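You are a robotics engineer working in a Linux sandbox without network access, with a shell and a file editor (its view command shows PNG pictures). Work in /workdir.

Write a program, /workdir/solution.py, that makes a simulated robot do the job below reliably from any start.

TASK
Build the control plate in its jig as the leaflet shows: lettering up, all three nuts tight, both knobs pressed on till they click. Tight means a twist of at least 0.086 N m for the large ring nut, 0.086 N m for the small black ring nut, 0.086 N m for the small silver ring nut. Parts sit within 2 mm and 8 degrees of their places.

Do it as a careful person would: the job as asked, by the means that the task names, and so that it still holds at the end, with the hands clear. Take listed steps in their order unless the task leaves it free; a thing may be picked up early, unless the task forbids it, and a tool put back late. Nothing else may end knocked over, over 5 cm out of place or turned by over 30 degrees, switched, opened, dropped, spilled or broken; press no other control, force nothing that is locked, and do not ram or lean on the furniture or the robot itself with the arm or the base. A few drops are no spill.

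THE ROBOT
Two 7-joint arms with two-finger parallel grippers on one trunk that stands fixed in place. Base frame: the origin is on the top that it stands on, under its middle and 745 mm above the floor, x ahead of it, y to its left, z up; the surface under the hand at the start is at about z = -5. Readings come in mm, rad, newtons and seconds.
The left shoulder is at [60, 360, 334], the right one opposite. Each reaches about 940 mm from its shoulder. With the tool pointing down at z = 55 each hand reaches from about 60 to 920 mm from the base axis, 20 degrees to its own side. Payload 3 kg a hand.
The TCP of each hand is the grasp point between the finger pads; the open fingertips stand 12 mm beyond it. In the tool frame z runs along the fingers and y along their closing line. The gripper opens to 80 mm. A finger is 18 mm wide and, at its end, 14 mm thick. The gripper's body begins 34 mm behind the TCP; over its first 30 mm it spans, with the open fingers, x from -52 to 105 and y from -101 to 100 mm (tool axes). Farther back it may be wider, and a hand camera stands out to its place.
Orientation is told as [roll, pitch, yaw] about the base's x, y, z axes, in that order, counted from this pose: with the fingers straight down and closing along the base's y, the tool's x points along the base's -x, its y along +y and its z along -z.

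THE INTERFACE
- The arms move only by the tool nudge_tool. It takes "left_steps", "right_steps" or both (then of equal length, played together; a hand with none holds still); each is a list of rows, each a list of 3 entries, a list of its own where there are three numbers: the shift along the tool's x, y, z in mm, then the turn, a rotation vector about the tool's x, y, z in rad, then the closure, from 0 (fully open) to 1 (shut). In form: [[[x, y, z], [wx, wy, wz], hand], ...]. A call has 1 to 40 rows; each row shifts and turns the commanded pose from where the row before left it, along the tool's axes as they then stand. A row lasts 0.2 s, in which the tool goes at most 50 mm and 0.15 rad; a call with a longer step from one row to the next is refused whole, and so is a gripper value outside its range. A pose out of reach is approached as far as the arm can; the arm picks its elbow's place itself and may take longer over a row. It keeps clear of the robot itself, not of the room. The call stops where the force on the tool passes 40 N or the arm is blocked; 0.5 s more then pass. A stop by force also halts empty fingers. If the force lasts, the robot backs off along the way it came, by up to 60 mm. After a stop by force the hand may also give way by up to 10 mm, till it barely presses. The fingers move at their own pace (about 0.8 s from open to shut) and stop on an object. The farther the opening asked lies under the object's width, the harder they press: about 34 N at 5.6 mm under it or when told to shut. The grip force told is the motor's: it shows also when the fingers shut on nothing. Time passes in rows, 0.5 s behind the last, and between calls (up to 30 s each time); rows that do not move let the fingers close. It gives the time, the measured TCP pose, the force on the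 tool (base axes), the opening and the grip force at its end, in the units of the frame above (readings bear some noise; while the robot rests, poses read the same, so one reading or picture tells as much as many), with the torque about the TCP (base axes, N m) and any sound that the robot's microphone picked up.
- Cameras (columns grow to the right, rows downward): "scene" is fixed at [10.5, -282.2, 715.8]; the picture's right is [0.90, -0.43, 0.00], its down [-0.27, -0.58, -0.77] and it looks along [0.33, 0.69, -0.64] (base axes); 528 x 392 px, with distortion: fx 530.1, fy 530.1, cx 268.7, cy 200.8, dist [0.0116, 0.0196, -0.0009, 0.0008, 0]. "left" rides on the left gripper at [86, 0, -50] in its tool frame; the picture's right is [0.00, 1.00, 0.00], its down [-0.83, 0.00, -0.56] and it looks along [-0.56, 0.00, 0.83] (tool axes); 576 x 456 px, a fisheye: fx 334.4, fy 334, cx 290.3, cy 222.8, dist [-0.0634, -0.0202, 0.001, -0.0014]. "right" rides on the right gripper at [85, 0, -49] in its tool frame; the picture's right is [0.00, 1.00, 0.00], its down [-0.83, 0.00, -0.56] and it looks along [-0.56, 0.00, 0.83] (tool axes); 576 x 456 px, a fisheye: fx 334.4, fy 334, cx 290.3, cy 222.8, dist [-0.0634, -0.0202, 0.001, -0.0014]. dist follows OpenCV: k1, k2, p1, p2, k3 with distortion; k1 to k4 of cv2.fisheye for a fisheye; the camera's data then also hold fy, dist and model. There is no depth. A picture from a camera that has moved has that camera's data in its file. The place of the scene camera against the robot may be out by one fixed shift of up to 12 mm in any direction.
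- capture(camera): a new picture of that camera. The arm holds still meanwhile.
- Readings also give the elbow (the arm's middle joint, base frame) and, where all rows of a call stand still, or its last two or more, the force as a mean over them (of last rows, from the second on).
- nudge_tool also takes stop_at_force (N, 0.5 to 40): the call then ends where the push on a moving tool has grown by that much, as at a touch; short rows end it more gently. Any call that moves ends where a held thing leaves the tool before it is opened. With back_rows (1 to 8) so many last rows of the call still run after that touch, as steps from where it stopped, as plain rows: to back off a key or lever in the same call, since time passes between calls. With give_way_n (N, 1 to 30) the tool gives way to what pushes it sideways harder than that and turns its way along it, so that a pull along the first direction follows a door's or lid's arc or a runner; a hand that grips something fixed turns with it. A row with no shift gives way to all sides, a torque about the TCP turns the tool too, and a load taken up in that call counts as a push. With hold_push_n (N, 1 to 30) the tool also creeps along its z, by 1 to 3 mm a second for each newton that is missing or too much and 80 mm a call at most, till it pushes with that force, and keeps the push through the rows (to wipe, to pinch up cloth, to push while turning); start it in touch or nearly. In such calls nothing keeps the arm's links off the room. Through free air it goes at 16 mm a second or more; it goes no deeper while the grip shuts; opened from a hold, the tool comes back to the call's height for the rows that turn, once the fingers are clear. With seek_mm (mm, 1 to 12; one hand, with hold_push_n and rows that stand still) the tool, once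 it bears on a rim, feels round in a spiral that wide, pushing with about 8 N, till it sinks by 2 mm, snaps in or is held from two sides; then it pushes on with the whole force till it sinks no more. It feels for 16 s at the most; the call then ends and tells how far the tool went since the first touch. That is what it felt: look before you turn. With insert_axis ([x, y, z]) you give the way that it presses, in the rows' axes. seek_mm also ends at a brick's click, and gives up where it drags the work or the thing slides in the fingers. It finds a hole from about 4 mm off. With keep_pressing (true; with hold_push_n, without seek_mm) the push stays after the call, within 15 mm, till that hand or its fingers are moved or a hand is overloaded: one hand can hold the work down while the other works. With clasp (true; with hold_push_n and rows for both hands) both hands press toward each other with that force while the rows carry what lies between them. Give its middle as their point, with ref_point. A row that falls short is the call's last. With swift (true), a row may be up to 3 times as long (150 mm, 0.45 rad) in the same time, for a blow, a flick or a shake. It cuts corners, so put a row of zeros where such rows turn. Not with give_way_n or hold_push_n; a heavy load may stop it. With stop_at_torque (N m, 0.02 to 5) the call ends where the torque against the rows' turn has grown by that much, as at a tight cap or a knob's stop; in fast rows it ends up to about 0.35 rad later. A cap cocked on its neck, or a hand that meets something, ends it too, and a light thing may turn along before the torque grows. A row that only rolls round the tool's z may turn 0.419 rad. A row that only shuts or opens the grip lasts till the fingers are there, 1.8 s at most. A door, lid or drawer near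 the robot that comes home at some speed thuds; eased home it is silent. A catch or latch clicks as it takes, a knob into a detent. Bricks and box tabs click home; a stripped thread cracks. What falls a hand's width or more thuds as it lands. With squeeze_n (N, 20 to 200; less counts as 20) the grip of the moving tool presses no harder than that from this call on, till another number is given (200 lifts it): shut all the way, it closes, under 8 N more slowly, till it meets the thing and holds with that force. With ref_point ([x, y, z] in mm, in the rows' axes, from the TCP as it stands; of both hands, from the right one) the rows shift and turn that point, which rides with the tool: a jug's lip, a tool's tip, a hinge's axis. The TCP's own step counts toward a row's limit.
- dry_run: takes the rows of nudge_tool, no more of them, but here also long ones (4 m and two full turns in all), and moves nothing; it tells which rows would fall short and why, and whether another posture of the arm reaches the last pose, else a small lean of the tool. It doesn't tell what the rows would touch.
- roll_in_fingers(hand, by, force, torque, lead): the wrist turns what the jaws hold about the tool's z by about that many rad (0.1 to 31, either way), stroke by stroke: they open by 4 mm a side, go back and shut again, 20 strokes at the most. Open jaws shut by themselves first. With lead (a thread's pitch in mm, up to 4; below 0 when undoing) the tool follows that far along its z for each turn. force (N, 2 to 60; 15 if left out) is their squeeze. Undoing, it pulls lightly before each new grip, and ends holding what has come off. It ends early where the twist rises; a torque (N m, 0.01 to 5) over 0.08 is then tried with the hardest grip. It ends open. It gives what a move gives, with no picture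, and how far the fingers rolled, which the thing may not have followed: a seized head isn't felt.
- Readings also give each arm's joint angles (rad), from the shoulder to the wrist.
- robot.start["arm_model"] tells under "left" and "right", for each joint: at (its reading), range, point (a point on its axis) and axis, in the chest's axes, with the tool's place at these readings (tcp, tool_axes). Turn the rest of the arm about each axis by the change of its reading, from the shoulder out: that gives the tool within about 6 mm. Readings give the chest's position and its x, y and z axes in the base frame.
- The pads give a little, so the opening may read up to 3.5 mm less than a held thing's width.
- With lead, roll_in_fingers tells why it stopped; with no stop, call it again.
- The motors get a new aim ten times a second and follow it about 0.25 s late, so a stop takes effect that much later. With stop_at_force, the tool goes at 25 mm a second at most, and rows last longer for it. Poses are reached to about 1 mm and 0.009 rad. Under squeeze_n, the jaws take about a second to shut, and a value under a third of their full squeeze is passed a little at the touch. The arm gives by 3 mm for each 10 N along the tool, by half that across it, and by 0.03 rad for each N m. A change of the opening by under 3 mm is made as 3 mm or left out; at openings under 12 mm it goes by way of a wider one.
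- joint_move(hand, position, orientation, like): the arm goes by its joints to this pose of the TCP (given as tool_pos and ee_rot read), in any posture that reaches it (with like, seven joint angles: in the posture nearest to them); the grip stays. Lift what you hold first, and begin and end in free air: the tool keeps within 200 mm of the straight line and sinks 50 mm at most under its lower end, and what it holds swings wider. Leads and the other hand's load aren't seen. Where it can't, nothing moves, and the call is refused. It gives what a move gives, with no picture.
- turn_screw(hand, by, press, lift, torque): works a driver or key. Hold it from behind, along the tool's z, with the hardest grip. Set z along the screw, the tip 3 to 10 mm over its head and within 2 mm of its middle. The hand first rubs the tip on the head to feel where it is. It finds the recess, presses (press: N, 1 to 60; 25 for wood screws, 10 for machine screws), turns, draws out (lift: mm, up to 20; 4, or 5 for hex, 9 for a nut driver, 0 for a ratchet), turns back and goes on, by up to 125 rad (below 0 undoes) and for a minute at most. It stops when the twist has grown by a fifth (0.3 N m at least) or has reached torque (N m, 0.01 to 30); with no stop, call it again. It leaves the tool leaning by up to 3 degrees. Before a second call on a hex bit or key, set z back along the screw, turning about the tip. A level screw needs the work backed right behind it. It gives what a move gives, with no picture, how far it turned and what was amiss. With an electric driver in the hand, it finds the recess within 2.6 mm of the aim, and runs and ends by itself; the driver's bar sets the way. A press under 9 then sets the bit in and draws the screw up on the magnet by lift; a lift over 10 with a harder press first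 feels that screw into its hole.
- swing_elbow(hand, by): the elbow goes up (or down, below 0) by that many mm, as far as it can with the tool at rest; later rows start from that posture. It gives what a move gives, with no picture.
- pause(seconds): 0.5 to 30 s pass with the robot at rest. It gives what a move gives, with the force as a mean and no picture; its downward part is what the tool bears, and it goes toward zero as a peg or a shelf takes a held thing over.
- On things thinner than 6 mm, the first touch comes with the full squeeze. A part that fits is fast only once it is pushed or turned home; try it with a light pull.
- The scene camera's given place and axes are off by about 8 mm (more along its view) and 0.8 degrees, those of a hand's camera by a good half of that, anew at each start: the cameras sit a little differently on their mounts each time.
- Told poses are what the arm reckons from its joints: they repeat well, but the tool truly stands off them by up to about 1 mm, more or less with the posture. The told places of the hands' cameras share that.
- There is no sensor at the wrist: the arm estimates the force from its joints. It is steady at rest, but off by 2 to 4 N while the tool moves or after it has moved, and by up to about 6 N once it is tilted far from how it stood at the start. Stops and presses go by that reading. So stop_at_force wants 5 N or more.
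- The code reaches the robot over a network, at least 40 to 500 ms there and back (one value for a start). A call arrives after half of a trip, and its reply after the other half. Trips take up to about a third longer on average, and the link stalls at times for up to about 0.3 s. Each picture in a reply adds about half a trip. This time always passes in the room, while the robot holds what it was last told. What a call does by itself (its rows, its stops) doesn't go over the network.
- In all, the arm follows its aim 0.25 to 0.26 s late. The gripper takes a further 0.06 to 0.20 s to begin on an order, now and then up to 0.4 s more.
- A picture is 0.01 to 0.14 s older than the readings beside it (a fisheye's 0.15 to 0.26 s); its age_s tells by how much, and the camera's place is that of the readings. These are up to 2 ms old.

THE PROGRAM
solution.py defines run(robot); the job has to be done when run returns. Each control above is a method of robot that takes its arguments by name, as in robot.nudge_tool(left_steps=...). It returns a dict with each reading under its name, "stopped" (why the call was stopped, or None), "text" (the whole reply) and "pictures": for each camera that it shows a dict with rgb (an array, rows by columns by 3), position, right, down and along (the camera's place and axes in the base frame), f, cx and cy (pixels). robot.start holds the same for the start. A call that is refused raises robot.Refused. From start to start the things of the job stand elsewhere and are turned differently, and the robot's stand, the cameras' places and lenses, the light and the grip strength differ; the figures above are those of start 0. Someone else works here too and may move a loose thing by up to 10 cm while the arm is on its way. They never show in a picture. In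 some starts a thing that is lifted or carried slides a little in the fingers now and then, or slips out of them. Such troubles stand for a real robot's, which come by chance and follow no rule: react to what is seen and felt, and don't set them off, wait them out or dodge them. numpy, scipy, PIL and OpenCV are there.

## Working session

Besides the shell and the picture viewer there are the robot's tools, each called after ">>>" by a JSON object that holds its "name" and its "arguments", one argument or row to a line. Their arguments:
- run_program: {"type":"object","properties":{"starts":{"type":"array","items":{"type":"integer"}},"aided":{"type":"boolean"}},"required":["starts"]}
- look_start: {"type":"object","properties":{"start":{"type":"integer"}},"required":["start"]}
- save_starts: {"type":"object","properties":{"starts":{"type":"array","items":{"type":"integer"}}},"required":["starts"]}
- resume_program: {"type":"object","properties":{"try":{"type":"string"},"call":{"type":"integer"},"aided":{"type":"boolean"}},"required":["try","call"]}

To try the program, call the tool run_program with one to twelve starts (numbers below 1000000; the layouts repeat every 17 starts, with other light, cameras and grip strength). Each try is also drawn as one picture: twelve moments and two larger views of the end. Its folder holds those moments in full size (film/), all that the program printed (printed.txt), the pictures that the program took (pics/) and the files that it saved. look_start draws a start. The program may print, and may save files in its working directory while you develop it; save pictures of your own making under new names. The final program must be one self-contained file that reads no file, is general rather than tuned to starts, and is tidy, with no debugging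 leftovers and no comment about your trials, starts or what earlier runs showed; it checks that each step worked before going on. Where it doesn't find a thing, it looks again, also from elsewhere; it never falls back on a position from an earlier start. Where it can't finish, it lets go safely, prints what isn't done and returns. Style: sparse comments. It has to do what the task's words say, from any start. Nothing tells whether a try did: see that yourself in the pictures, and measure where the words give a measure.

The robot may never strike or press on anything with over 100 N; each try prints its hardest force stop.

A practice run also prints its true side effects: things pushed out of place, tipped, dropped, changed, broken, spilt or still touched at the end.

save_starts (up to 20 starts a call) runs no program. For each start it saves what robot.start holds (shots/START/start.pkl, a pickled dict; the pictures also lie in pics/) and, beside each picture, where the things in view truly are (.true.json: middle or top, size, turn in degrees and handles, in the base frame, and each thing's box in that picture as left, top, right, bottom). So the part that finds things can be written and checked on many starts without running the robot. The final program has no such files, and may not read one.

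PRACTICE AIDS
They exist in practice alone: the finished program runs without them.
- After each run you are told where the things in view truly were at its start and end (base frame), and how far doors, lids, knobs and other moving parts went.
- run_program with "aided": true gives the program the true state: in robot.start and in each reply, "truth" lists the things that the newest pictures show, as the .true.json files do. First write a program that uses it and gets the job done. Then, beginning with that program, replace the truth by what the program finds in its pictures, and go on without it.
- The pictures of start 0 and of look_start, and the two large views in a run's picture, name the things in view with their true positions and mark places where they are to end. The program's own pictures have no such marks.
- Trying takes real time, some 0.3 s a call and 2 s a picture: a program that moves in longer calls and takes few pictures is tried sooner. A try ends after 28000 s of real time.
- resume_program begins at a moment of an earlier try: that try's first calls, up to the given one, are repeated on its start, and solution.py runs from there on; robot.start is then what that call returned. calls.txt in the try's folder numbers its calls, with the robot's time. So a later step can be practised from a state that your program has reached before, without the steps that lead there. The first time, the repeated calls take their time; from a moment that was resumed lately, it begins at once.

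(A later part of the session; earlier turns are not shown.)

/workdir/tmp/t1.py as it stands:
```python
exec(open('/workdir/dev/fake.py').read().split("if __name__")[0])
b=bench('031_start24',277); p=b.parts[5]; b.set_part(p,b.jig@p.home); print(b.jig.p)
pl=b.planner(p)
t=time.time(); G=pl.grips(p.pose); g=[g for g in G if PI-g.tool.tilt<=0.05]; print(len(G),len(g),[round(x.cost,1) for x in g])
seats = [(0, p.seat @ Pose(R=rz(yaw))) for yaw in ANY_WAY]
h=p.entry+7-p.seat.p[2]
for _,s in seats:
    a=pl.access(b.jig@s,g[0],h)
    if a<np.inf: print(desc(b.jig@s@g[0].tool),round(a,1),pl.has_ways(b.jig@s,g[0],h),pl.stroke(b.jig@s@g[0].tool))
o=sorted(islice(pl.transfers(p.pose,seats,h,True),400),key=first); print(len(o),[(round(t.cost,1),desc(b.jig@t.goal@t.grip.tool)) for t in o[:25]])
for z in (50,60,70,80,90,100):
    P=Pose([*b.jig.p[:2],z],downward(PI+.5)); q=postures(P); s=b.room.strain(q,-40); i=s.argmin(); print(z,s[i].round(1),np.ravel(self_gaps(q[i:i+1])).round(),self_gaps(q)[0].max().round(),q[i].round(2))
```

```bash
cd /workdir && cat src/p3.py src/p4.py
```

```text
# ---------------------------------------------------------------- shapes

# For each colour, a direction in RGB in which it stands out from its surroundings.
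CONTRAST = {"blue": (-.7, -.3, 1), "green": (-1, 1.1, -.2), "brass": (.4, .4, -1.3), "brown": (.8, -1.3, .2),
            "black": (-.4, -.4, -.4), "hole": (-.4, -.4, -.4), "silver": (-.4, 0, .8), "cream": (-.8, 1, 0),
            "graphite": (-.6, 0, .6), "paper": (.6, .4, -.2), "mirror": (0, 0, 0), "bore": (0, 0, 0), None: (0, 0, 0)}


def agrees(step, contrast):
    return (step * contrast).sum(-1) >= -0.1 * norm(step, axis=-1) * norm(contrast, axis=-1)


def tint(rgb, colour):
    """How far white-balanced colours lean toward one colour; None if that one has no telling hue."""
    r, g, b = np.moveaxis(rgb / (rgb.mean(-1, keepdims=True) + 20), -1, 0)
    return {"blue": b - np.maximum(r, g) - 0.08, "green": g - np.maximum(r, b) - 0.08,
            "brass": np.minimum(r, g) - b - 0.27, "brown": 0.8 * r - 1.3 * g + 0.2 * b + 0.11}.get(colour)


class Solid:
    """A convex outline drawn up along z, tapering if asked."""

    def __init__(self, outline, z0, z1, colour, ends=None, taper=1.0):
        outline = np.array(outline, float)
        n = len(outline)
        low, high = np.c_[outline, np.full(n, z0)], np.c_[outline * taper, np.full(n, z1)]
        self.corners = np.vstack([low, high])
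        self.normals = np.vstack([unit(np.cross(np.roll(low, -1, 0) - low, high - low)), [0, 0, -1], [0, 0, 1]])
        self.offsets = np.r_[(self.normals[:n] * low).sum(1), -z0, z1]
        self.colours = [list(CONTRAST).index(c) for c in [colour] * n + [ends or colour] * 2]
        self.edges = [(high[i], high[(i + 1) % n]) for i in range(n)]
        if z1 - z0 > 0.1:
            self.edges += [(low[i], low[(i + 1) % n]) for i in range(n)] + list(zip(low, high))


def box(x0, x1, y0, y1, *rest, **more):
    return Solid([(x0, y0), (x1, y0), (x1, y1), (x0, y1)], *rest, **more)


def rod(radius, *rest, x=0.0, **more):
    a = np.arange(24) * PI / 12
    return Solid(np.c_[x + radius * np.cos(a), radius * np.sin(a)], *rest, **more)


class Shape:
    def __init__(self, solids, spacing=1.0):
        self.solids = solids
        self.corners = np.vstack([s.corners for s in solids])
        self.low, self.high = self.corners.min(0), self.corners.max(0)
        self.middle = np.array([0, 0, (self.low[2] + self.high[2]) / 2])
        self.radius = norm(self.corners - self.middle, axis=1).max()
        samples = [(a + (b - a) * (k + .5) / n, unit(b - a), i) for i, s in enumerate(solids) for a, b in s.edges
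                   for n in [max(1, round(norm(b - a) / spacing))] for k in range(n)]
        self.points, self.tangents, self.owner = map(np.array, zip(*samples))
        self.hull = self.points[np.unique((self.points / 7).round(), axis=0, return_index=True)[1]]

    def cast(self, eye, rays):
        """Depth, solid and colour that each ray meets first."""
        depth, solid = np.full(len(rays), np.inf), np.full(len(rays), -1)
        colour = solid.copy()
        for i, s in enumerate(self.solids):
            slope = rays @ s.normals.T
            t = (s.offsets - s.normals @ eye) / np.where(slope == 0, 1e-12, slope)
            entries = np.where(slope < 0, t, -np.inf)
            enter = entries.max(1)
            hit = (enter < np.where(slope < 0, np.inf, t).min(1)) & (enter < depth) & (enter > 0)
            depth[hit], solid[hit], colour[hit] = enter[hit], i, np.take(s.colours, entries[hit].argmax(1))
        return depth, solid, colour

    def outline(self, eye, stride=1):
        """Visible points where two colours meet, with tangents, sideways directions and the contrast across."""
        points, tangents, owner = self.points[::stride], self.tangents[::stride], self.owner[::stride]
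        to = points - eye
        across = unit(np.cross(to, tangents))
        (d0, s0, c0), (d1, s1, c1) = (self.cast(eye, unit(to + e * across)) for e in (-0.02, 0.02))
        keep = (c0 != c1) & ((s0 == owner) | (s1 == owner)) & (np.minimum(d0, d1) > norm(to, axis=1) - 2)
        contrast = np.array(list(CONTRAST.values()))
        return points[keep], tangents[keep], across[keep], (contrast[c1] - contrast[c0])[keep]


# ---------------------------------------------------------------- seeing

class View:
    """A fisheye picture from the hand camera; mount is the camera's true pose on the tool."""

    def __init__(self, picture, tool, mount, opening):
        self.rgb = np.asarray(picture["rgb"], np.float32)
        self.focal = np.array([picture["f"], picture["fy"]])
        self.centre = np.array([picture["cx"], picture["cy"]])
        self.bend = np.r_[np.array(picture["dist"])[3::-1], 1]
        self.tool, self.mount, self.opening = tool, mount, opening

    @property
    def camera(self):
        return self.tool @ self.mount

    def pixels(self, v):
        r = np.hypot(v[..., 0], v[..., 1]) + 1e-9
        angle = np.minimum(np.arctan2(r, v[..., 2]), 1.3)
        return v[..., :2] * (angle * np.polyval(self.bend, angle ** 2) / r)[..., None] * self.focal + self.centre

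    def project(self, points):
        return self.pixels(self.camera.inv(points))

    def sample(self, uv, image=None):
        uv = uv.astype(np.float32)
        return cv2.remap(self.rgb if image is None else image, uv[..., 0], uv[..., 1], cv2.INTER_LINEAR,
                         borderMode=cv2.BORDER_REPLICATE)

    def inside(self, uv, border=4):
        size = np.array(self.rgb.shape[1::-1])
        return ((uv > border) & (uv < size - border)).all(-1) & (norm((uv - self.centre) / self.focal, axis=-1) < 0.92)

    def slopes(self, blur):
        """Colour gradients along columns and rows, relative to the brightness."""
        smooth = cv2.GaussianBlur(self.rgb, (0, 0), blur)
        scale = np.float32(np.hypot(blur, 1)) / (1.5 + 0.1 * smooth.mean(2, keepdims=True))
        return [np.gradient(smooth, axis=axis) * scale for axis in (1, 0)]

    def salience(self, colour, radius):
        """How much each pixel hints at a thing of that colour and radius in pixels."""
        heat = tint(self.rgb, colour)
        if heat is None:
            around = cv2.medianBlur(self.rgb.clip(0, 255).astype(np.uint8), 2 * int(min(2 * radius, 100)) + 1)
            change = (self.rgb - around) / (around.mean(2, keepdims=True) + 30)
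            heat = change @ CONTRAST[colour] if colour == "black" else norm(change, axis=2)
        return heat.clip(0).astype(np.float32)

    def match(self, seen, outline, reach):
        """Looks across each outline point for the edge. seen maps the outline into the camera's frame."""
        points, tangents, across, contrast = outline
        uv = self.pixels(seen(points))
        along = unit(self.pixels(seen(points + 0.1 * tangents)) - uv)
        normal = along[:, ::-1] * [1, -1]
        normal *= np.sign(((self.pixels(seen(points + 0.1 * across)) - uv) * normal).sum(1))[:, None]
        steps = np.arange(-reach - 2, reach + 2.01, 0.5)
        line = uv[:, None] + steps[:, None] * normal[:, None]
        profile = sum(self.sample(line + k * along[:, None]) for k in (-1.5, -.5, .5, 1.5)) / 4
        slope = ndimage.gaussian_filter1d(profile, 1.6, axis=1, order=1, mode="nearest") * 2
        strength = norm(slope, axis=2)
        rating = strength * np.where(agrees(slope, contrast[:, None]), 1, 0.3) * np.exp(-(steps / reach) ** 2)
        peaks = (strength >= np.roll(strength, 1, 1)) & (strength > np.roll(strength, -1, 1)) & (abs(steps) <= reach)
        k, rows = np.clip((rating * peaks).argmax(1), 1, len(steps) - 2), np.arange(len(uv))
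        a, b, c = (strength[rows, k + i] for i in (-1, 0, 1))
        offset = steps[k] + 0.25 * np.clip((c - a) / np.maximum(2 * b - a - c, 1e-6), -1, 1)
        clarity = np.clip(b / (1.5 + 0.1 * profile[rows, k].mean(1)), 0, 1) * peaks[rows, k] * self.inside(uv)
        return uv + offset[:, None] * normal, normal, clarity, offset


def solve(links, x, priors, reaches=(6, 4, 2.5, 2)):
    """Fits parameters so that outlines fall on edges. links(x) lists (view, outline function, pose in the camera).

    Returns them with the share of each outline that lies on clear edges.
    """
    for reach in reaches:
        found = []
        for view, outline, seen in links(x):
            edge = outline(view, seen)
            found.append((edge[0], *view.match(seen, edge, reach)) if len(edge[0]) else None)

        def misses(x):
            return [((view.pixels(seen(f[0])) - f[1]) * f[2]).sum(1) if f else np.zeros(0)
                    for (view, _, seen), f in zip(links(x), found)]

        def residuals(x):
            return np.concatenate(misses(x) + [priors(x)])

        clarity = np.concatenate([f[3] if f else [] for f in found])
        for width in (reach, reach / 2, reach / 4):
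            r = residuals(x)
            weight = np.r_[clarity / np.sqrt(1 + (r[:len(clarity)] / width) ** 2), np.ones(len(r) - len(clarity))]
            J = np.array([residuals(x + d) - r for d in 1e-5 * np.eye(len(x))]).T * 1e5
            x = x - np.linalg.lstsq(J * weight[:, None], r * weight, rcond=None)[0]
    return x, [float(np.mean(f[3] * np.exp(-(m / 1.2) ** 2))) if f else 0.0 for m, f in zip(misses(x), found)]


# ---------------------------------------------------------------- the parts

PITCH, JIG_TOP, POCKET_FLOOR, BOARD_DROP, POST = 52.0, 19.0, 10.0, 14.0, 7.0
LEAFLET_LEAN = rot([-0.47, 0, 0])


def rounded(x, y, radius, steps):
    return [((x - radius) * np.sign(np.cos(a + PI / 4)) + radius * np.cos(a + b),
             (y - radius) * np.sign(np.sin(a + PI / 4)) + radius * np.sin(a + b))
            for a in np.arange(4) * PI / 2 for b in np.linspace(0, PI / 2, steps)]


def jig_shape():
    pocket = (JIG_TOP, JIG_TOP + 0.01, "hole")
    return Shape([Solid(rounded(89.73, 34.7, 5, 4), JIG_TOP - 0.01, JIG_TOP, "silver"),
                  box(-PITCH - 8.92, -PITCH + 8.92, -6.94, 6.94, *pocket),
                  *[box(x - 9.32, x + 9.32, -8.92, 8.92, *pocket) for x in (0, PITCH)],
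                  *[box(x - 4.83, x + 4.83, -13, 0, *pocket) for x in (0, PITCH)]], 2.0)


def pot_shape(colour):
    return Shape([box(-6.9, 6.9, -7.1, 8, 0, 13, colour), box(-5.9, 5.9, -8.5, -7.1, .5, 12, "brown"),
                  box(-9, 9, -4.95, 4.95, 12.5, 13.8, "silver"), rod(8.5, 13, 20.85, colour),
                  rod(8.6, 20.85, 21.95, "silver"), rod(8.6, 21.95, 23.3, "brown"),
                  box(-7.9, 7.9, -12.9, 0, 21.95, 23.3, "brown"), rod(8.7, 23.3, 24.6, colour),
                  box(-8.8, 8.8, -2.5, 2.5, 19.4, 24.3, "silver"), rod(3.92, 24.6, 33.1, "brass"),
                  rod(2.98, 33.1, 43.25, "brass"), rod(2.98, 43.25, 44.15, "brass", taper=0.7)])


def switch_shape():
    return Shape([box(-8.35, 8.35, -6.5, 6.5, 0, 5, "brown"), box(-7, 7, -6.2, 6.2, 5, 15, "brown"),
                  *[box(x - .6, x + .6, -5.1, 5.1, 5, 23.4, "mirror") for x in (-7.55, 7.55)],
                  box(-8, 8, -6.5, 6.5, 23.3, 24.7, "silver"), rod(5.65, 24.7, 33.2, "silver"),
                  rod(1.5, 33.2, 39.8, "mirror"), rod(2.45, 39.8, 48.2, "cream", taper=1.66),
                  rod(4.07, 48.2, 51.1, "cream", taper=0.85), rod(3.46, 51.1, 52.8, "cream", taper=0.4)])


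def plate_shape():
    return Shape([Solid(rounded(78, 17.88, 9.2, 2), 0, 2, "brass"),
                  *[rod(r, 2, 2.01, "hole", x=x) for r, x in ((6.2, -PITCH), (4.33, 0), (4.33, PITCH))]], 2.0)


def nut_shape(radius, colour):
    sides, ends = ("mirror", "silver") if colour == "silver" else ("black", "graphite")
    return Shape([rod(radius, 0, 5.9, sides, ends=ends), rod(radius - 2.9, 5.9, 5.91, "bore")])


def knob_shape(colour):
    return Shape([rod(9.75, 0, 14.5, colour), rod(9.5, 14.5, 17.2, colour, taper=0.64),
                  rod(6.1, 17.2, 18, colour, taper=0.33)])


def finger_shape(opening):
    spans = [(9.5, 0, 15, -6.5, 12.3), (11.5, 7, 31, -35, -6)]
    return Shape([box(-x, x, *sorted([s * (opening / 2 + a), s * (opening / 2 + b)]), z0, z1, "black")
                  for s in (-1, 1) for x, a, b, z0, z1 in spans] + [box(-22, 22, -110, 110, -60, -33, "black")], 500)


def pad_outline(opening):
    """The edges of the dark finger pads, as the hand camera sees them."""
    edges = [((7.2, 1, 10.96), (7.2, 8.5, 10.96), (0, 0, 1)), ((8.8, 9.27, 9), (8.8, 9.35, -4.5), (0, 1, 0)),
             ((6, 8, -5.7), (-7, 8, -5.7), (0, 1, 0)), ((-8.05, 1.5, -5.7), (-8.05, 7, -5.7), (-1, 0, 0))]
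    rows = [(np.add(point, [0, opening / 2, 0]) * side, unit(np.subtract(b, a)) * side, out * side, [0.4] * 3)
            for side in np.array([[1, 1, 1], [1, -1, 1]]) for a, b, out in edges for point in np.linspace(a, b, 8)]
    return [np.array(column, float) for column in zip(*rows)]


JIG, JIG_BLOCK = jig_shape(), Shape([box(-90, 90, -35, 35, 0, JIG_TOP, "silver")], 500)
LEAFLET = Shape([box(-210, 210, 0, 0.01, 0, 120, "paper")], 6.0)


class Eye:
    """The left hand's camera."""

    def __init__(self, robot, arm):
        self.robot, self.arm, self.gain = robot, arm, np.ones(3, np.float32)
        self.mount = self.told_mount = arm.pose.inv @ self.told_camera(robot.capture(camera="left")["pictures"]["left"])

    @staticmethod
    def told_camera(picture):
        return Pose(picture["position"], rot(rotvec(np.array([picture[k] for k in ("right", "down", "along")]).T)))

    def look(self):
        picture = self.robot.capture(camera="left")["pictures"]["left"]
        view = View(picture, self.told_camera(picture) @ self.told_mount.inv, self.mount, self.arm.opening)
        view.rgb *= self.gain
        return view

    def balance(self, view, jig):
        """Takes the jig's top for white."""
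        white = np.median(view.sample(view.project(jig(grid([-78, -26, 26, 78], [-25, 25], [JIG_TOP])))[None])[0], 0)
        view.rgb *= white.mean() / white
        self.gain *= white.mean() / white

    def find_pads(self, views):
        """The camera's shift on its mount, roughly, from where the pads show."""
        span = np.arange(-10, 10.1, 0.5)
        shifts = grid(span, span, span[::3]) @ np.array([[.53, 0, .85], [0, 1, 0], [-.85, 0, .53]])
        score = 0
        for view in views:
            points, tangents, out, _ = pad_outline(view.opening)
            to, light = points - self.told_mount.p, np.log(view.rgb.mean(2) + 8)
            across = unit(np.cross(to, tangents))
            across *= np.sign((across * out).sum(1))[:, None]
            a, b = (view.sample(view.pixels((to + e * across - shifts[:, None]) @ self.told_mount.R), light)
                    for e in (0.6, -0.6))
            score = score + np.tanh(2 * (a - b)).mean(1)
        self.mount = self.told_mount.moved(shifts[score.argmax()])
        for view in views:
            view.mount = self.mount

    def calibrate(self, views, jigs):
        """Fits the mount to the pads and to the jig, which is level."""
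        def links(x):
            mount = self.mount.moved(x[:3], x[3:6])
            return ([(view, lambda v, _: pad_outline(v.opening), mount.inv) for view in views] +
                    [(view, visible(JIG), (view.tool.moved(0, [y[4], y[5], 0]) @ mount).inv @ jig.moved(y[:3], [0, 0, y[3]]))
                     for view, jig, y in zip(views, jigs, x[6:].reshape(-1, 6))])
        spread = np.r_[[5] * 3, [0.02] * 3, [10, 10, 10, 0.1, 0.002, 0.002] * len(jigs)]
        x, scores = solve(links, np.zeros(len(spread)), lambda x: 0.4 * x / spread, (5, 3, 2, 2))
        self.mount = self.mount.moved(x[:3], x[3:6])
        for view in views:
            view.mount = self.mount
        return scores


def visible(shape, others=()):
    """An outline function that leaves out what the fingers and the other (shape, pose) pairs hide."""
    def outline(view, seen):
        edge = shape.outline(seen.inv.p)
        to = seen(edge[0])
        keep = view.inside(view.pixels(to))
        for other, pose in [(finger_shape(view.opening), view.tool), *others]:
            back = pose.inv @ view.camera
            for side in (-0.8, 0.8):
                rays = unit(to + side * edge[2] @ seen.R.T) @ back.R.T
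                keep &= other.cast(back.p, rays)[0] > norm(to, axis=1) + 0.5
        return [column[keep] for column in edge]
    return outline


def fit(view, shape, pose, spread, others=(), reaches=(6, 4, 2.5, 2), axes=np.eye(3), also=()):
    """Refines a pose. spread tells how far it may shift along the axes and turn about its middle.

    Each further view in also may be off by a small shift of its own.
    """
    def placed(x):
        turned = pose.moved(axes @ x[:3], axes @ x[3:6])
        return turned.moved((pose.R - turned.R) @ shape.middle)

    def links(x):
        return [(v, visible(shape, others), v.camera.inv @ placed(x).moved(shift))
                for v, shift in zip((view, *also), (0, *x[6:].reshape(-1, 3)))]

    spread = np.maximum([*spread, *[0.15] * 3 * len(also)], 1e-6)
    x, scores = solve(links, np.zeros(len(spread)), lambda x: x / spread, reaches)
    return placed(x), np.mean(scores)


def scan(view, shape, poses, shifts, blur):
    """Slides each pose to where its outline lies best on edges. Returns (score, pose) pairs, the best first."""
    slopes, found = view.slopes(blur), []
    for pose in poses:
        edge = shape.outline(pose.inv(view.camera.p), 1 + len(shape.points) // 600)
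        points, tangents, across, contrast = (column[::1 + len(column) // 120] for column in edge)
        places = pose(points) + shifts[:, None]
        uv = view.project(places)
        along = unit(view.project(places + 0.1 * tangents @ pose.R.T) - uv).astype(np.float32)
        du, dv = (view.sample(uv, slope) for slope in slopes)
        step = dv * along[..., :1] - du * along[..., 1:]
        sharp = norm(step, axis=2) - norm(du * along[..., :1] + dv * along[..., 1:], axis=2)
        scores = (np.tanh(sharp.clip(0)) * agrees(step, contrast) * view.inside(uv)).mean(1)
        found.append((scores.max(), pose.moved(shifts[scores.argmax()])))
    return sorted(found, key=first, reverse=True)


def face_colours(view, shape, pose, colour):
    """The picture's colours where faces of one colour should show, and those faces' share of the whole shape."""
    eye = pose.inv(view.camera.p)
    points = grid(*np.linspace(shape.low, shape.high, 9).T)
    colours = shape.cast(eye, unit(points - eye))[2]
    chosen = colours == list(CONTRAST).index(colour)
    return view.sample(view.project(pose(points))[None])[0][chosen], chosen.sum() / (colours >= 0).sum()


def shows_colour(view, shape, pose, colour):
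    """Whether the faces that should have a colour do."""
    rgb = face_colours(view, shape, pose, colour)[0]
    if len(rgb) < 10:
        return True
    rgb = np.median(rgb, 0)
    if colour in ("blue", "green"):
        return tint(rgb, colour) > 0
    light = rgb[1] / np.percentile(view.rgb, 65)
    return light < 0.6 if colour == "black" else light > 0.45


def best_fit(view, shape, fits):
    """The best of some (pose, score) pairs. Brown faces tell which way a nearly round part is turned."""
    def merit(pose, score):
        rgb, share = face_colours(view, shape, pose, "brown")
        return score - share * (tint(rgb, "brown") < 0).sum() / max(len(rgb), 1)
    return max(fits, key=lambda pair: merit(*pair))
```

```bash
cd /workdir && cat dev/spy.py dev/t1.py; cat d.sh r.sh lq.sh lg.sh; ls dev runs | head -150
```

```text
import pickle, time
np.set_printoptions(precision=3,suppress=True,linewidth=200)
class Spy:
    def __init__(s,robot):
        s.r=robot; s.start=robot.start; s.Refused=robot.Refused; s.n=0; s.f=open('log.txt','w'); s.last=robot.start; s.meta={0:s.slim(robot.start)}; s.T={}
        s.tr(robot.start); s.t0=time.time()
    def slim(s,r): return {k:v for k,v in r.items() if k.startswith('left_') or k in('truth','time_s')}
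    def tr(s,r):
        for t in r.get('truth') or []: s.T[t['name']]=t
    def log(s,*a): builtins.print(*a,file=s.f,flush=True)
    def __getattr__(s,name):
        def call(**k):
            d={a:(np.round(b,3).tolist() if a not in('hand','camera') and not isinstance(b,bool) else b) for a,b in k.items() if not a.endswith('steps') and a!='hand'}
            for a in k:
                if a.endswith('steps'): d[a[0]]=(len(k[a]),np.sum([r[0] for r in k[a]],0).round(1).tolist(),np.sum([r[1] for r in k[a]],0).round(3).tolist(),round(k[a][-1][2],2))
            try: r=getattr(s.r,name)(**k)
            except s.r.Refused as e:
                s.log('   REFUSED',name,d,e,'from',s.last['left_joint angles']); raise
            s.n+=1; s.tr(r)
            if name=='dry_run':
                if 'short' in r['text']: s.log(s.n,'dry',d,r['text'])
            elif name=='capture':
                s.meta[s.n]=dict(s.slim(s.last),truth=r.get('truth')); s.log(s.n,'capture',d)
                pickle.dump(dict(s.meta[s.n],pictures=r['pictures']),open('c%03d.pkl'%s.n,'wb'))
            else:
                s.last=r
                extra=[l for l in r['text'].split('\n') if not l.startswith(('left_','right_','chest','time_s','left joints allow','right joints allow'))]
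                s.log(s.n,name,d,'->t',r['time_s'],'p',r['left_tool_pos'],r['left_ee_rot'],'F',r['left_ft_force'],'T',r['left_ft_torque'][2],'w',r['left_opening'],r['left_finger_force'],'q',np.round(r['left_joint angles'],2).tolist(),*extra)
            return r
        return call
TN={'toggle switch':'toggle switch','blue pot':'blue volume pot','green pot':'green tone pot','plate':'brass control plate','large nut':'large ring nut','black nut':'small black ring nut','silver nut':'small silver ring nut','black knob':'black dome knob','cream knob':'cream dome knob'}
def true_jig(T):
    j=T['alloy jig']; return Pose([*j['centre'][:2],j['foot_top_z'][0]],rz(np.radians(j['yaw'])))
def true_foot(T):
    l=T['control plate leaflet']; return Pose([*l['centre'][:2],l['foot_top_z'][0]],rz(np.radians(l['yaw'])))@Pose([0,-97,0])
def true_pose(T,part):
    t=T[TN[part.name]]; P=Pose([*t['centre'][:2],t['foot_top_z'][0]],rz(np.radians(t['yaw'])))
    return P@Pose([0,3.2,0]) if part.kind=='pot' else P

import builtins
def pd(A,B): d=A.inv@B; return np.r_[d.p,np.degrees(rotvec(d.R))].round(1).tolist()
def desc(P):
    R=P.R; lean=np.degrees(np.arctan2(R[2,0],-R[2,2])); yaw=np.degrees(np.arctan2(-R[0,1],R[1,1])); return '(%.0f %.0f %.0f y%.0f l%.0f)'%(*P.p,yaw,lean)
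SPY=[None]; JOB=[None]; EV=[]
def L(*a): SPY[0].log('   ##',*a)
def print(*a): builtins.print('[%d]'%SPY[0].n,*a); L('PRINT',*a)
def pk(P): return None if P is None else (P.p,P.R)
def hook(cls,name,after):
    f=getattr(cls,name); static=isinstance(cls.__dict__.get(name),staticmethod)
    def g(*a,**k):
        r=f(*a,**k)
        try: after(r,*a)
        except Exception as e: L('HOOK FAILED',name,repr(e))
        return r
    setattr(cls,name,staticmethod(g) if static else g)
def tr(part):
    t=SPY[0].T.get(TN[part.name]); return '' if t is None else 'TRUE %s y%s t%s %s'%(t['centre'],t['yaw'],t['tilt'],t['foot_top_z'])
def state(job):
    if job.jig is not None: pickle.dump(dict(cal=[pk(m) for m in (job.eye.told_mount,job.eye.mount,job.jig,job.foot)],parts=[pk(p.pose) for p in job.parts],proud=[p.proud for p in job.parts],gain=job.eye.gain),open('s%03d.pkl'%SPY[0].n,'wb'))
def _look(v,eye): v.n=SPY[0].n
hook(Eye,'look',_look)
def _cal(r,eye,views,jigs):
    L('cal',np.round(r,2),(eye.mount.p-eye.told_mount.p).round(1),rotvec(eye.mount.R@eye.told_mount.R.T)); pickle.dump([pk(m) for m in (eye.told_mount,eye.mount,fit(views[1],JIG,jigs[1],LEVEL)[0])],open('cal.pkl','wb'))
hook(Eye,'calibrate',_cal)
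def _plan(t,job,part,*a):
    state(job); L('PLAN',part.name,*([None] if t is None else ['cost %.1f w %.1f dare %d'%(t.cost,t.grip.width,job.room.daring),t.grip.tool.p.round(),desc(part.pose@t.grip.tool),desc(job.jig@t.goal@t.grip.tool),t.final,t.goal.p.round(),'tilt %.0f'%np.degrees(t.goal.tilt)]))
hook(Job,'next_transfer',_plan)
hook(Bench,'resolve',lambda r,job,views,part,near: L('resolve',[v.n for v in views],'%.2f'%r[1],r[0].p.round(1),'tilt %.0f'%np.degrees(r[0].tilt)))
_fit=fit; FITS=[]
def fit(view,shape,pose,spread,*a,**k):
    P,s=_fit(view,shape,pose,spread,*a,**k); FITS.append(round(s,2)); return P,s
def _bel(r,job,view,part,pose,score,*a):
    L('seen' if r else 'NOTSEEN',part.name,'c%d'%view.n,round(score,2),pose.p.round(1),'yaw %.1f tilt %.1f'%(np.degrees(pose.yaw),np.degrees(pose.tilt)),tr(part)); EV.append(('seen',view.n,part.name,pk(pose),score,r))
hook(Job,'accept',_bel)
hook(Bench,'over_seat',lambda r,job,view,part: L('over_seat',part.name,'score %.2f proud %.1f'%r[1:]))
def _ih(r,job,view,part,tool): L('in hand',part.name,pd(tool,r),FITS[-4:],tr(part)); EV.append(('hand',view.n,part.name,pk(tool),pk(r)))
hook(Job,'in_hand',_ih)
LJ=[None]
hook(Bench,'refit_jig',lambda r,job,*a: (L('jig',pd(job.jig,r),FITS[-1]),LJ.__setitem__(0,r)))
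hook(Job,'put',lambda r,job,part,t,tool: L('put',part.name,pd(LJ[0]@t.goal if t.final else job.jig@t.goal,job.arm.pose@r.inv)))
hook(Job,'build',lambda r,job,part: r and (L('BUILT',part.name,tr(part)),state(job)))
hook(Job,'__init__',lambda r,job,robot: JOB.__setitem__(0,job))
_run=run
def run(robot):
    SPY[0]=Spy(robot)
    try: _run(SPY[0])
    finally: pickle.dump(EV,open('ev.pkl','wb'))
    JOB[0].eye.look(); print('real %.0f s'%(time.time()-SPY[0].t0))
exec(open('/workdir/dev/fake.py').read().split("if __name__")[0])
def fake(run,n,q,w=80):
    b0=bench(run,n); r=Fake(q); r.w=w; r.start=r.reply(); b=FJ(r); r.room=b.room; r.job=b; b.set_jig(b0.jig); b.set_leaflet(b0.foot)
    for p,p0 in zip(b.parts,b0.parts): b.set_part(p,p0.pose)
    b.txt=''
    return b
if __name__=='__main__':
    b=fake('032_start39',140,[0.2,0.13,-0.32,2.87,-1.9,-0.21,0.83],20.5)
    a=b.arm
    for d in (3,6,12,24):
        path,arr=drift(a.q[None],a.aim,a.aim@Pose([0,0,d])); Q=np.vstack(path); print(d,arr,Q[-1],np.array(self_gaps(Q)).round(1),b.room.arm_clearance(Q).round())
    b=fake('032_start39',130,[1.57,0.13,-1.55,2.83,-2.22,-0.25,1.81],30)
    a=b.arm
    for d in (3,6,12,24):
        path,arr=drift(a.q[None],a.aim,a.aim.raised(-d)); Q=np.vstack(path); print(d,arr,Q[-1],np.array(self_gaps(Q)).round(1),b.room.arm_clearance(Q).round())
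cd /workdir; cat src/p?.py dev/spy.py $1 > solution.py; python3 -m py_compile solution.py
# r.sh RUN N BUILT [PROUD] [extra.py]: builds a resuming solution.py with the state inlined
cd /workdir; python3 - "$@" <<'P'
import sys,pickle,numpy as np
run,n,built=sys.argv[1],int(sys.argv[2]),int(sys.argv[3]); proud=sys.argv[4] if len(sys.argv)>4 else 'None'
blob=open('/workdir/runs/%s/s%03d.pkl'%(run,n),'rb').read()
s=open('dev/resume.py').read().replace("pickle.load(open('/workdir/runs/%s/s%03d.pkl'%(run,n),'rb'))","pickle.loads(%r)"%blob)
open('tmp/res.py','w').write(s+"resume(0,0,%d,%s)\n"%(built,proud)+(open(sys.argv[5]).read() if len(sys.argv)>5 else ''))
P
sh d.sh tmp/res.py
# compact log: lq.sh RUN FROM TO [WIDTH]
sh /workdir/lr.sh $1 $2 $3 900 | sed -E "s/J \{\[[^]]*\],\}/J/; s/ T -?[0-9.]+ w/ w/; s/left hand //g; s/would fall short: row [0-9,]* //; s/the arm would //; s/no clear posture reaches the last pose from here/no posture/; s/it does with the tool turned by/turn/; s/ rad about the base axes//; s/ TRUE.*//; s/ T \[.*//" | cut -c1-${4:-260}
sed -E "s/'like': \[[^]]*\],? ?//; s/'orientation': \[[^]]*\]//; s/'position': //; s/nudge_tool/N/; s/joint_move/J/; s/'stop_at_force'/sf/; s/stopped in row ([0-9]+) \(left hand\): the force on the tool changed by as much as was asked.*/TOUCH \1/; s/ ?stops so far: [0-9]+, the hardest at [0-9]+ N//; s/, /,/g" /workdir/runs/$1/log.txt | grep -v "capture"
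dev:
all.sh
ba.py
base.py
blk.py
cam.py
dbg.py
dry.py
e1.py
e10.py
e2.py
e3.py
e4.py
e5.py
e6.py
e7.py
e8.py
e9.py
ed.py
fake.py
front.py
hu.py
ih.py
kin.py
kin2.py
lay.py
mont.py
nat.py
off.py
pf.py
ref.py
resume.py
rl.py
spy.py
st.py
t1.py
t6.py
t8.py
tlead.py
tper.py
tplan.py
tru.py
tw.py
v1.py
v2.py
v3.py
v4.py
v5.py
v6.py
v7.py
v8.py
vh.py

runs:
002_start0
003_start0
004_start0
005_start0
006_start0
007_start1
007_start14
007_start4
008_start10
008_start11
008_start4
009_start11
010_start11
011_start11
012_start10
012_start11
013_start10
014_start11
015_start11
016_start11
017_start11
018_start11
019_start11
020_start5
020_start6
020_start8
021_start12
021_start5
022_start12
023_start12
023_start5
024_start12
025_start17
025_start18
025_start21
025_start23
025_start24
025_start25
025_start26
025_start30
026_start17
026_start18
026_start21
026_start23
026_start24
026_start25
026_start26
026_start30
027_start17
027_start18
027_start21
027_start22
027_start24
027_start25
027_start26
027_start30
028_start0
030_start14
030_start15
030_start18
030_start22
030_start24
030_start25
031_start24
032_start31
032_start32
032_start35
032_start39
032_start41
032_start42
034_start19
034_start20
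034_start27
034_start28
034_start29
034_start33
034_start34
034_start39
```

```bash
cd /workdir && sh lg.sh 034_start39 | grep -aE "PLAN|PRINT|BUILT" | cut -c1-220; cat dev/fake.py; cat dev/all.sh
```

```text
   ## PLAN toggle switch cost 0.9 w 13.0 dare 0 [ 1. -0. 28.] (164 618 40 y97 l-10) (224 620 40 y67 l-10) False [-240.   10.    0.] tilt 0
   ## PLAN toggle switch cost 7.1 w 11.3 dare 0 [-0. -1. 40.] (223 621 52 y127 l-10) (235 434 62 y157 l-10) True [-52.   0.  10.] tilt 0
   ## PRINT Trying again: the arm finds no way to [235. 434.  78.].
   ## PLAN toggle switch cost 4.6 w 16.5 dare 0 [-0.  1. 28.] (204 578 42 y157 l-10) (237 433 50 y-173 l-10) True [-52.   0.  10.] tilt 0
   ## BUILT toggle switch TRUE [235.0,433.0,49.0] y-83.0 t0 [23.0,75.0]
   ## PLAN blue pot cost 5.0 w 17.6 dare 0 [-0.  1. 28.] (321 273 41 y-26 l-10) (243 382 50 y-173 l-10) True [ 0.  0. 10.] tilt 0
   ## PRINT Trying again: the arm was stopped.
   ## PLAN blue pot cost 5.0 w 17.6 dare 0 [-0.  1. 28.] (321 273 41 y-26 l-10) (243 382 50 y-173 l-10) True [ 0.  0. 10.] tilt 0
   ## PRINT Trying again: the arm was stopped.
   ## PLAN blue pot cost 5.0 w 17.6 dare 0 [-0.  1. 28.] (321 273 41 y-26 l-10) (243 382 50 y-173 l-10) True [ 0.  0. 10.] tilt 0
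   ## PRINT Trying again: the arm was stopped.
   ## PLAN blue pot cost 5.0 w 17.6 dare 0 [-0.  1. 28.] (321 273 41 y-26 l-10) (243 382 50 y-173 l-10) True [ 0.  0. 10.] tilt 0
   ## PRINT Trying again: the arm was stopped.
   ## PLAN blue pot cost 5.0 w 17.6 dare 0 [-0.  1. 28.] (321 273 41 y-26 l-10) (243 382 50 y-173 l-10) True [ 0.  0. 10.] tilt 0
   ## PRINT Trying again: the arm was stopped.
   ## PLAN blue pot cost 5.0 w 17.6 dare 0 [-0.  1. 28.] (321 273 41 y-26 l-10) (243 382 50 y-173 l-10) True [ 0.  0. 10.] tilt 0
   ## PRINT Trying again: the arm was stopped.
   ## PLAN blue pot cost 5.0 w 17.6 dare 0 [-0.  1. 28.] (321 273 41 y-26 l-10) (243 382 50 y-173 l-10) True [ 0.  0. 10.] tilt 0
   ## PRINT Trying again: the arm was stopped.
   ## PLAN blue pot cost 5.0 w 17.6 dare 0 [-0.  1. 28.] (321 273 41 y-26 l-10) (243 382 50 y-173 l-10) True [ 0.  0. 10.] tilt 0
   ## PRINT Trying again: the arm was stopped.
   ## PLAN blue pot cost 5.0 w 17.6 dare 0 [-0.  1. 28.] (321 273 41 y-26 l-10) (243 382 50 y-173 l-10) True [ 0.  0. 10.] tilt 0
   ## PRINT Trying again: a straight move is out of reach.
   ## PLAN blue pot cost 7.0 w 7.8 dare 0 [ 1.  1. 39.] (322 273 52 y-56 l-10) (243 381 61 y157 l-10) True [ 0.  0. 10.] tilt 0
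   ## BUILT blue pot TRUE [239.0,381.0,45.0] y-84.0 t0 [23.0,67.0]
   ## PLAN green pot cost 0.9 w 7.8 dare 0 [-6.  0. 36.] (378 563 13 y-0 l0) (231 575 27 y-24 l0) False [-211.  -19.    9.] tilt 90
   ## PLAN green pot cost 4.9 w 7.8 dare 0 [-5. -0. 38.] (233 574 27 y156 l-15) (274 328 69 y-53 l75) False [52. 23. 19.] tilt 0
   ## PRINT Trying again: a straight move is out of reach.
   ## PLAN green pot cost 7.7 w 7.8 dare 0 [ 5.  0. 38.] (231 501 27 y123 l-15) (277 302 69 y-53 l75) False [78. 23. 19.] tilt 0
   ## PLAN green pot cost 3.8 w 17.6 dare 0 [-0.  1. 28.] (274 306 60 y-143 l-10) (249 330 50 y-173 l-10) True [52.  0. 10.] tilt 0
   ## BUILT green pot TRUE [245.0,329.0,45.0] y-83.0 t0 [23.0,67.0]
   ## PLAN plate cost 18.6 w 35.8 dare 0 [65. -0.  9.] (276 520 29 y97 l-20) (249 317 56 y97 l-20) True [ 0.  0. 35.] tilt 0
   ## PRINT Trying again: a straight move is out of reach.
   ## PLAN plate cost 18.8 w 35.8 dare 0 [65.  0.  9.] (275 520 30 y-85 l20) (249 317 56 y-83 l20) True [ 0.  0. 35.] tilt 0
   ## BUILT plate TRUE [243.0,381.0,49.0] y-83.0 t0 [48.0,50.0]
   ## PLAN large nut cost 3.2 w 18.3 dare 7 [ 0.  0. 13.] (213 237 32 y-83 l-0) (269 143 25 y-107 l-0) False [240.  -0.   0.] tilt 0
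   ## PLAN large nut cost -0.0 w 18.3 dare 7 [ 0.  0. 13.] (269 143 25 y-107 l0) (334 191 25 y-100 l0) False [200.  70.   0.] tilt 0
   ## PLAN large nut cost -0.2 w 18.3 dare 7 [ 0.  0. 13.] (334 191 25 y-10 l-0) (269 143 25 y-4 l-0) False [240.   0.   0.] tilt 0
   ## PLAN large nut cost 0.4 w 18.3 dare 0 [ 0.  0. 13.] (268 143 25 y-33 l-0) (255 182 25 y-27 l-0) False [200. -10.   0.] tilt 0
   ## PLAN large nut cost 14.4 w 18.3 dare 0 [ 2.  1. 13.] (256 180 25 y108 l-0) (237 435 62 y-128 l-0) True [-52.   0.  37.] tilt 0
   ## BUILT large nut TRUE [236.0,433.0,53.0] y33.0 t0 [50.0,56.0]
   ## PLAN black nut cost 0.5 w 14.3 dare 7 [ 0.  0. 13.] (219 186 32 y-83 l-0) (269 143 25 y-77 l-0) False [240.  -0.   0.] tilt 0
   ## PLAN black nut cost 0.1 w 14.3 dare 0 [ 0.  0. 13.] (270 143 25 y-62 l0) (339 151 25 y-68 l-0) False [240.  70.   0.] tilt 0
   ## PLAN black nut cost 14.3 w 14.3 dare 0 [ 5. -0. 13.] (339 146 25 y97 l-0) (246 385 62 y-143 l-0) True [ 0.  0. 37.] tilt 0
   ## BUILT black nut TRUE [242.0,381.0,53.0] y0.0 t0 [50.0,56.0]
   ## PLAN silver nut cost 12.5 w 14.3 dare 0 [ 0.  0. 13.] (225 134 32 y-158 l-0) (248 330 62 y-158 l-0) True [52.  0. 37.] tilt 0
   ## PRINT Trying again: a straight move is out of reach.
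   ## PLAN silver nut cost 23.6 w 14.3 dare 0 [ 0.  0. 13.] (242 523 26 y-179 l0) (248 330 62 y-173 l-0) True [52.  0. 37.] tilt 0
   ## PRINT Trying again: a straight move fell short.
   ## PLAN silver nut cost 23.6 w 14.3 dare 0 [ 0.  0. 13.] (242 523 26 y-165 l0) (248 330 62 y-173 l-0) True [52.  0. 37.] tilt 0
   ## BUILT silver nut TRUE [248.0,329.0,53.0] y-104.0 t0 [50.0,56.0]
   ## PLAN black knob cost 4.0 w 19.5 dare 0 [-0.  1. 15.] (302 218 34 y-158 l-10) (243 382 72 y-158 l-10) True [ 0.  0. 44.] tilt 0
   ## PRINT Trying again: a straight move is out of reach.
   ## BUILT black knob TRUE [242.0,381.0,66.0] y-83.0 t0 [57.0,75.0]
   ## PLAN cream knob cost 3.2 w 19.5 dare 0 [ 0.  1. 15.] (308 162 34 y172 l-10) (249 330 72 y172 l-10) True [52.  0. 44.] tilt 0
   ## BUILT cream knob TRUE [248.0,329.0,66.0] y-81.0 t0 [57.0,75.0]
   ## PRINT real 5855 s
import os; os.environ['OMP_NUM_THREADS']='1'; os.environ['OPENBLAS_NUM_THREADS']='1'
exec(open('/workdir/dev/off.py').read())
from cam import truth,start
exec(open('/workdir/dev/tru.py').read())
def desc(P):
    R=P.R; lean=np.degrees(np.arctan2(R[2,0],-R[2,2])); yaw=np.degrees(np.arctan2(-R[0,1],R[1,1])); return '(%.0f %.0f %.0f y%.0f l%.0f)'%(*P.p,yaw,lean)
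V=int(os.environ.get('V',0))
class Fake:
    class Refused(Exception): pass
    def __init__(s,q):
        s.q=np.array(q); s.w=80.; s.hold=0; s.heard=''; s.reset(); s.start=s.reply()
    def reset(s): s.n=dict(N=0,J=0,Jrad=0,JL=0); s.worst=np.array([99.,99.,99.])
    def reply(s,stopped=None):
        P=tool_at(s.q); h,s.heard=s.heard,''
        return {'left_tool_pos':P.p,'left_ee_rot':Rotation.from_matrix(P.R@downward(0)).as_euler('xyz'),'left_joint angles':s.q,'left_opening':s.w,'stopped':stopped,'heard':h}
    def sim(s,rows):
        a=b=tool_at(s.q)
        for r in rows: b=b@Pose(r[0],rot(r[1]))
        return drift(s.q[None],a,b)
    def dry_run(s,left_steps): return {'text':'ok' if s.sim(left_steps)[1][0] else 'fall short'}
    def track(s,Q): s.worst=np.minimum(s.worst,[*np.min(self_gaps(Q),1),s.room.arm_clearance(Q).min()])
    def nudge_tool(s,left_steps,stop_at_force=None,hold_push_n=0,**k):
        rows=left_steps[:-7] if stop_at_force==6 and s.job.goalz is not None and (tool_at(s.sim(left_steps)[0][-1][0]).p[2]<s.job.goalz+1) else left_steps
        p,ok=s.sim(rows); s.q=p[-1][0]; s.track(np.vstack(p)); s.n['N']+=1
        s.w=max(80*(1-left_steps[-1][2]),s.hold if k.get('squeeze_n',GRIP)==GRIP and left_steps[-1][2]==1 and s.w>1 else 0)
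        if hold_push_n>10: s.heard='snap'
        if V: print('  N',desc(tool_at(s.q)),s.q.round(2),self_clearance(s.q[None]).round(),s.worst.round())
        return s.reply('touch' if rows is not left_steps else None)
    def joint_move(s,like,**k):
        d=np.abs(s.q-like).max(); s.track(np.linspace(s.q,like,9)); s.q=np.array(like); s.n['J']+=1; s.n['Jrad']+=d; s.n['JL']+=d*(len(s.job.arm.load)>0)
        if V: print('  J',desc(tool_at(s.q)),s.q.round(2),self_clearance(s.q[None]).round(),s.worst.round())
        return s.reply()
    def roll_in_fingers(s,by,**k):
        r=min(by,s.left); s.left-=r; p,ok=s.sim([[[0,0,0],[0,0,r],0]]); s.q=p[-1][0]; s.track(np.vstack(p)); s.job.txt+='%d'%(by*3); return dict(s.reply('twist' if r<by else None),**{'fingers rolled':r})
class E_:
    def __init__(s,robot,arm): s.arm=arm
    def look(s): v=copy(s); v.tool=s.arm.pose; return v
Eye=E_
class FJ(Job):
    goalz=None
    def refine(s,v,part,pose): return pose,1
    def accept(s,v,part,pose,score,enough=None): s.set_part(part,pose); return True
    def in_hand(s,v,part,tool): return tool
    def refit_jig(s,*a): return s.jig
    def over_seat(s,v,part):
        pr=s.robot.left/2/PI*.75 if part.kind=='nut' else 0; return (s.jig@part.seat).raised(pr),1,pr
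    def search(s,part): s.set_part(part,s.was)
    def pick(s,part,t):
        s.was=part.pose; s.robot.hold=t.grip.width-.5; s.robot.left=38; s.txt+=' | c%.0f/%.0f/%.0f w%.0f %s>%s%s'%(t.cost,s.planner(part).access(part.pose,t.grip,LIFT),s.planner(part).access(s.jig@t.goal,t.grip,t.height),t.grip.width,desc(part.pose@t.grip.tool),desc(s.jig@t.goal@t.grip.tool),'' if t.final else ' STAGE')
        if V: print(s.txt)
        super().pick(part,t); s.goalz=(s.jig@t.goal@t.grip.tool).p[2]-8; return t.grip.tool
def make(n,seed=0):
    T=truth(n); rng=np.random.default_rng(seed); r=Fake(start(n)['left_joint angles']); b=FJ(r); r.room=b.room; r.job=b
    D=Pose(rng.uniform(-1,1,3)*[3,3,5]*(seed>0)); J=D@true_jig(T); b.set_jig(J); b.set_leaflet(D@true_foot(T))
    for p in b.parts:
        P=J@p.home if p.home else D@true_pose(T,p)
        if p.kind=='pot':
            P.p[2]=J.p[2]-(14 if P.p[2]<J.p[2]-7 else 0)
            if T[TN[p.name]]['tilt']>45: P=Pose([*T[TN[p.name]]['centre'][:2],P.p[2]],rz(.05 if n==5 else .3))@p.rest(ry(PI/2)@rz(0 if n==5 else PI))
        b.set_part(p,P)
    return b
def go(b,todo=None):
    r=b.robot
    for step,p in todo or [(b.secure,p) for p in b.parts[1:3]]+[(b.build,p) for p in b.parts]:
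        t0=time.time(); r.reset(); b.txt=''
        try: b.persist(step,p)
        except Trouble as e: print('FAILED',e); b.set_part(p,b.jig@p.seat)
        if b.txt: print('%-13s %3.0fs N%d J%d %.1f L%.1f'%(p.name,time.time()-t0,*r.n.values()),r.worst.round(),b.txt,flush=True)
if __name__=='__main__':
    for a in sys.argv[1:]:
        print('== layout',a); go(make(*map(int,a.split('.'))))
# all.sh LAYOUTS...
cd /workdir; rm -f tmp/f_*.txt; echo "$@" | tr ' ' '\n' | xargs -P2 -I{} sh -c 'python3 dev/fake.py {} > tmp/f_{}.txt 2>&1'
for n in "$@"; do cat tmp/f_$n.txt; done > tmp/fall.txt
```

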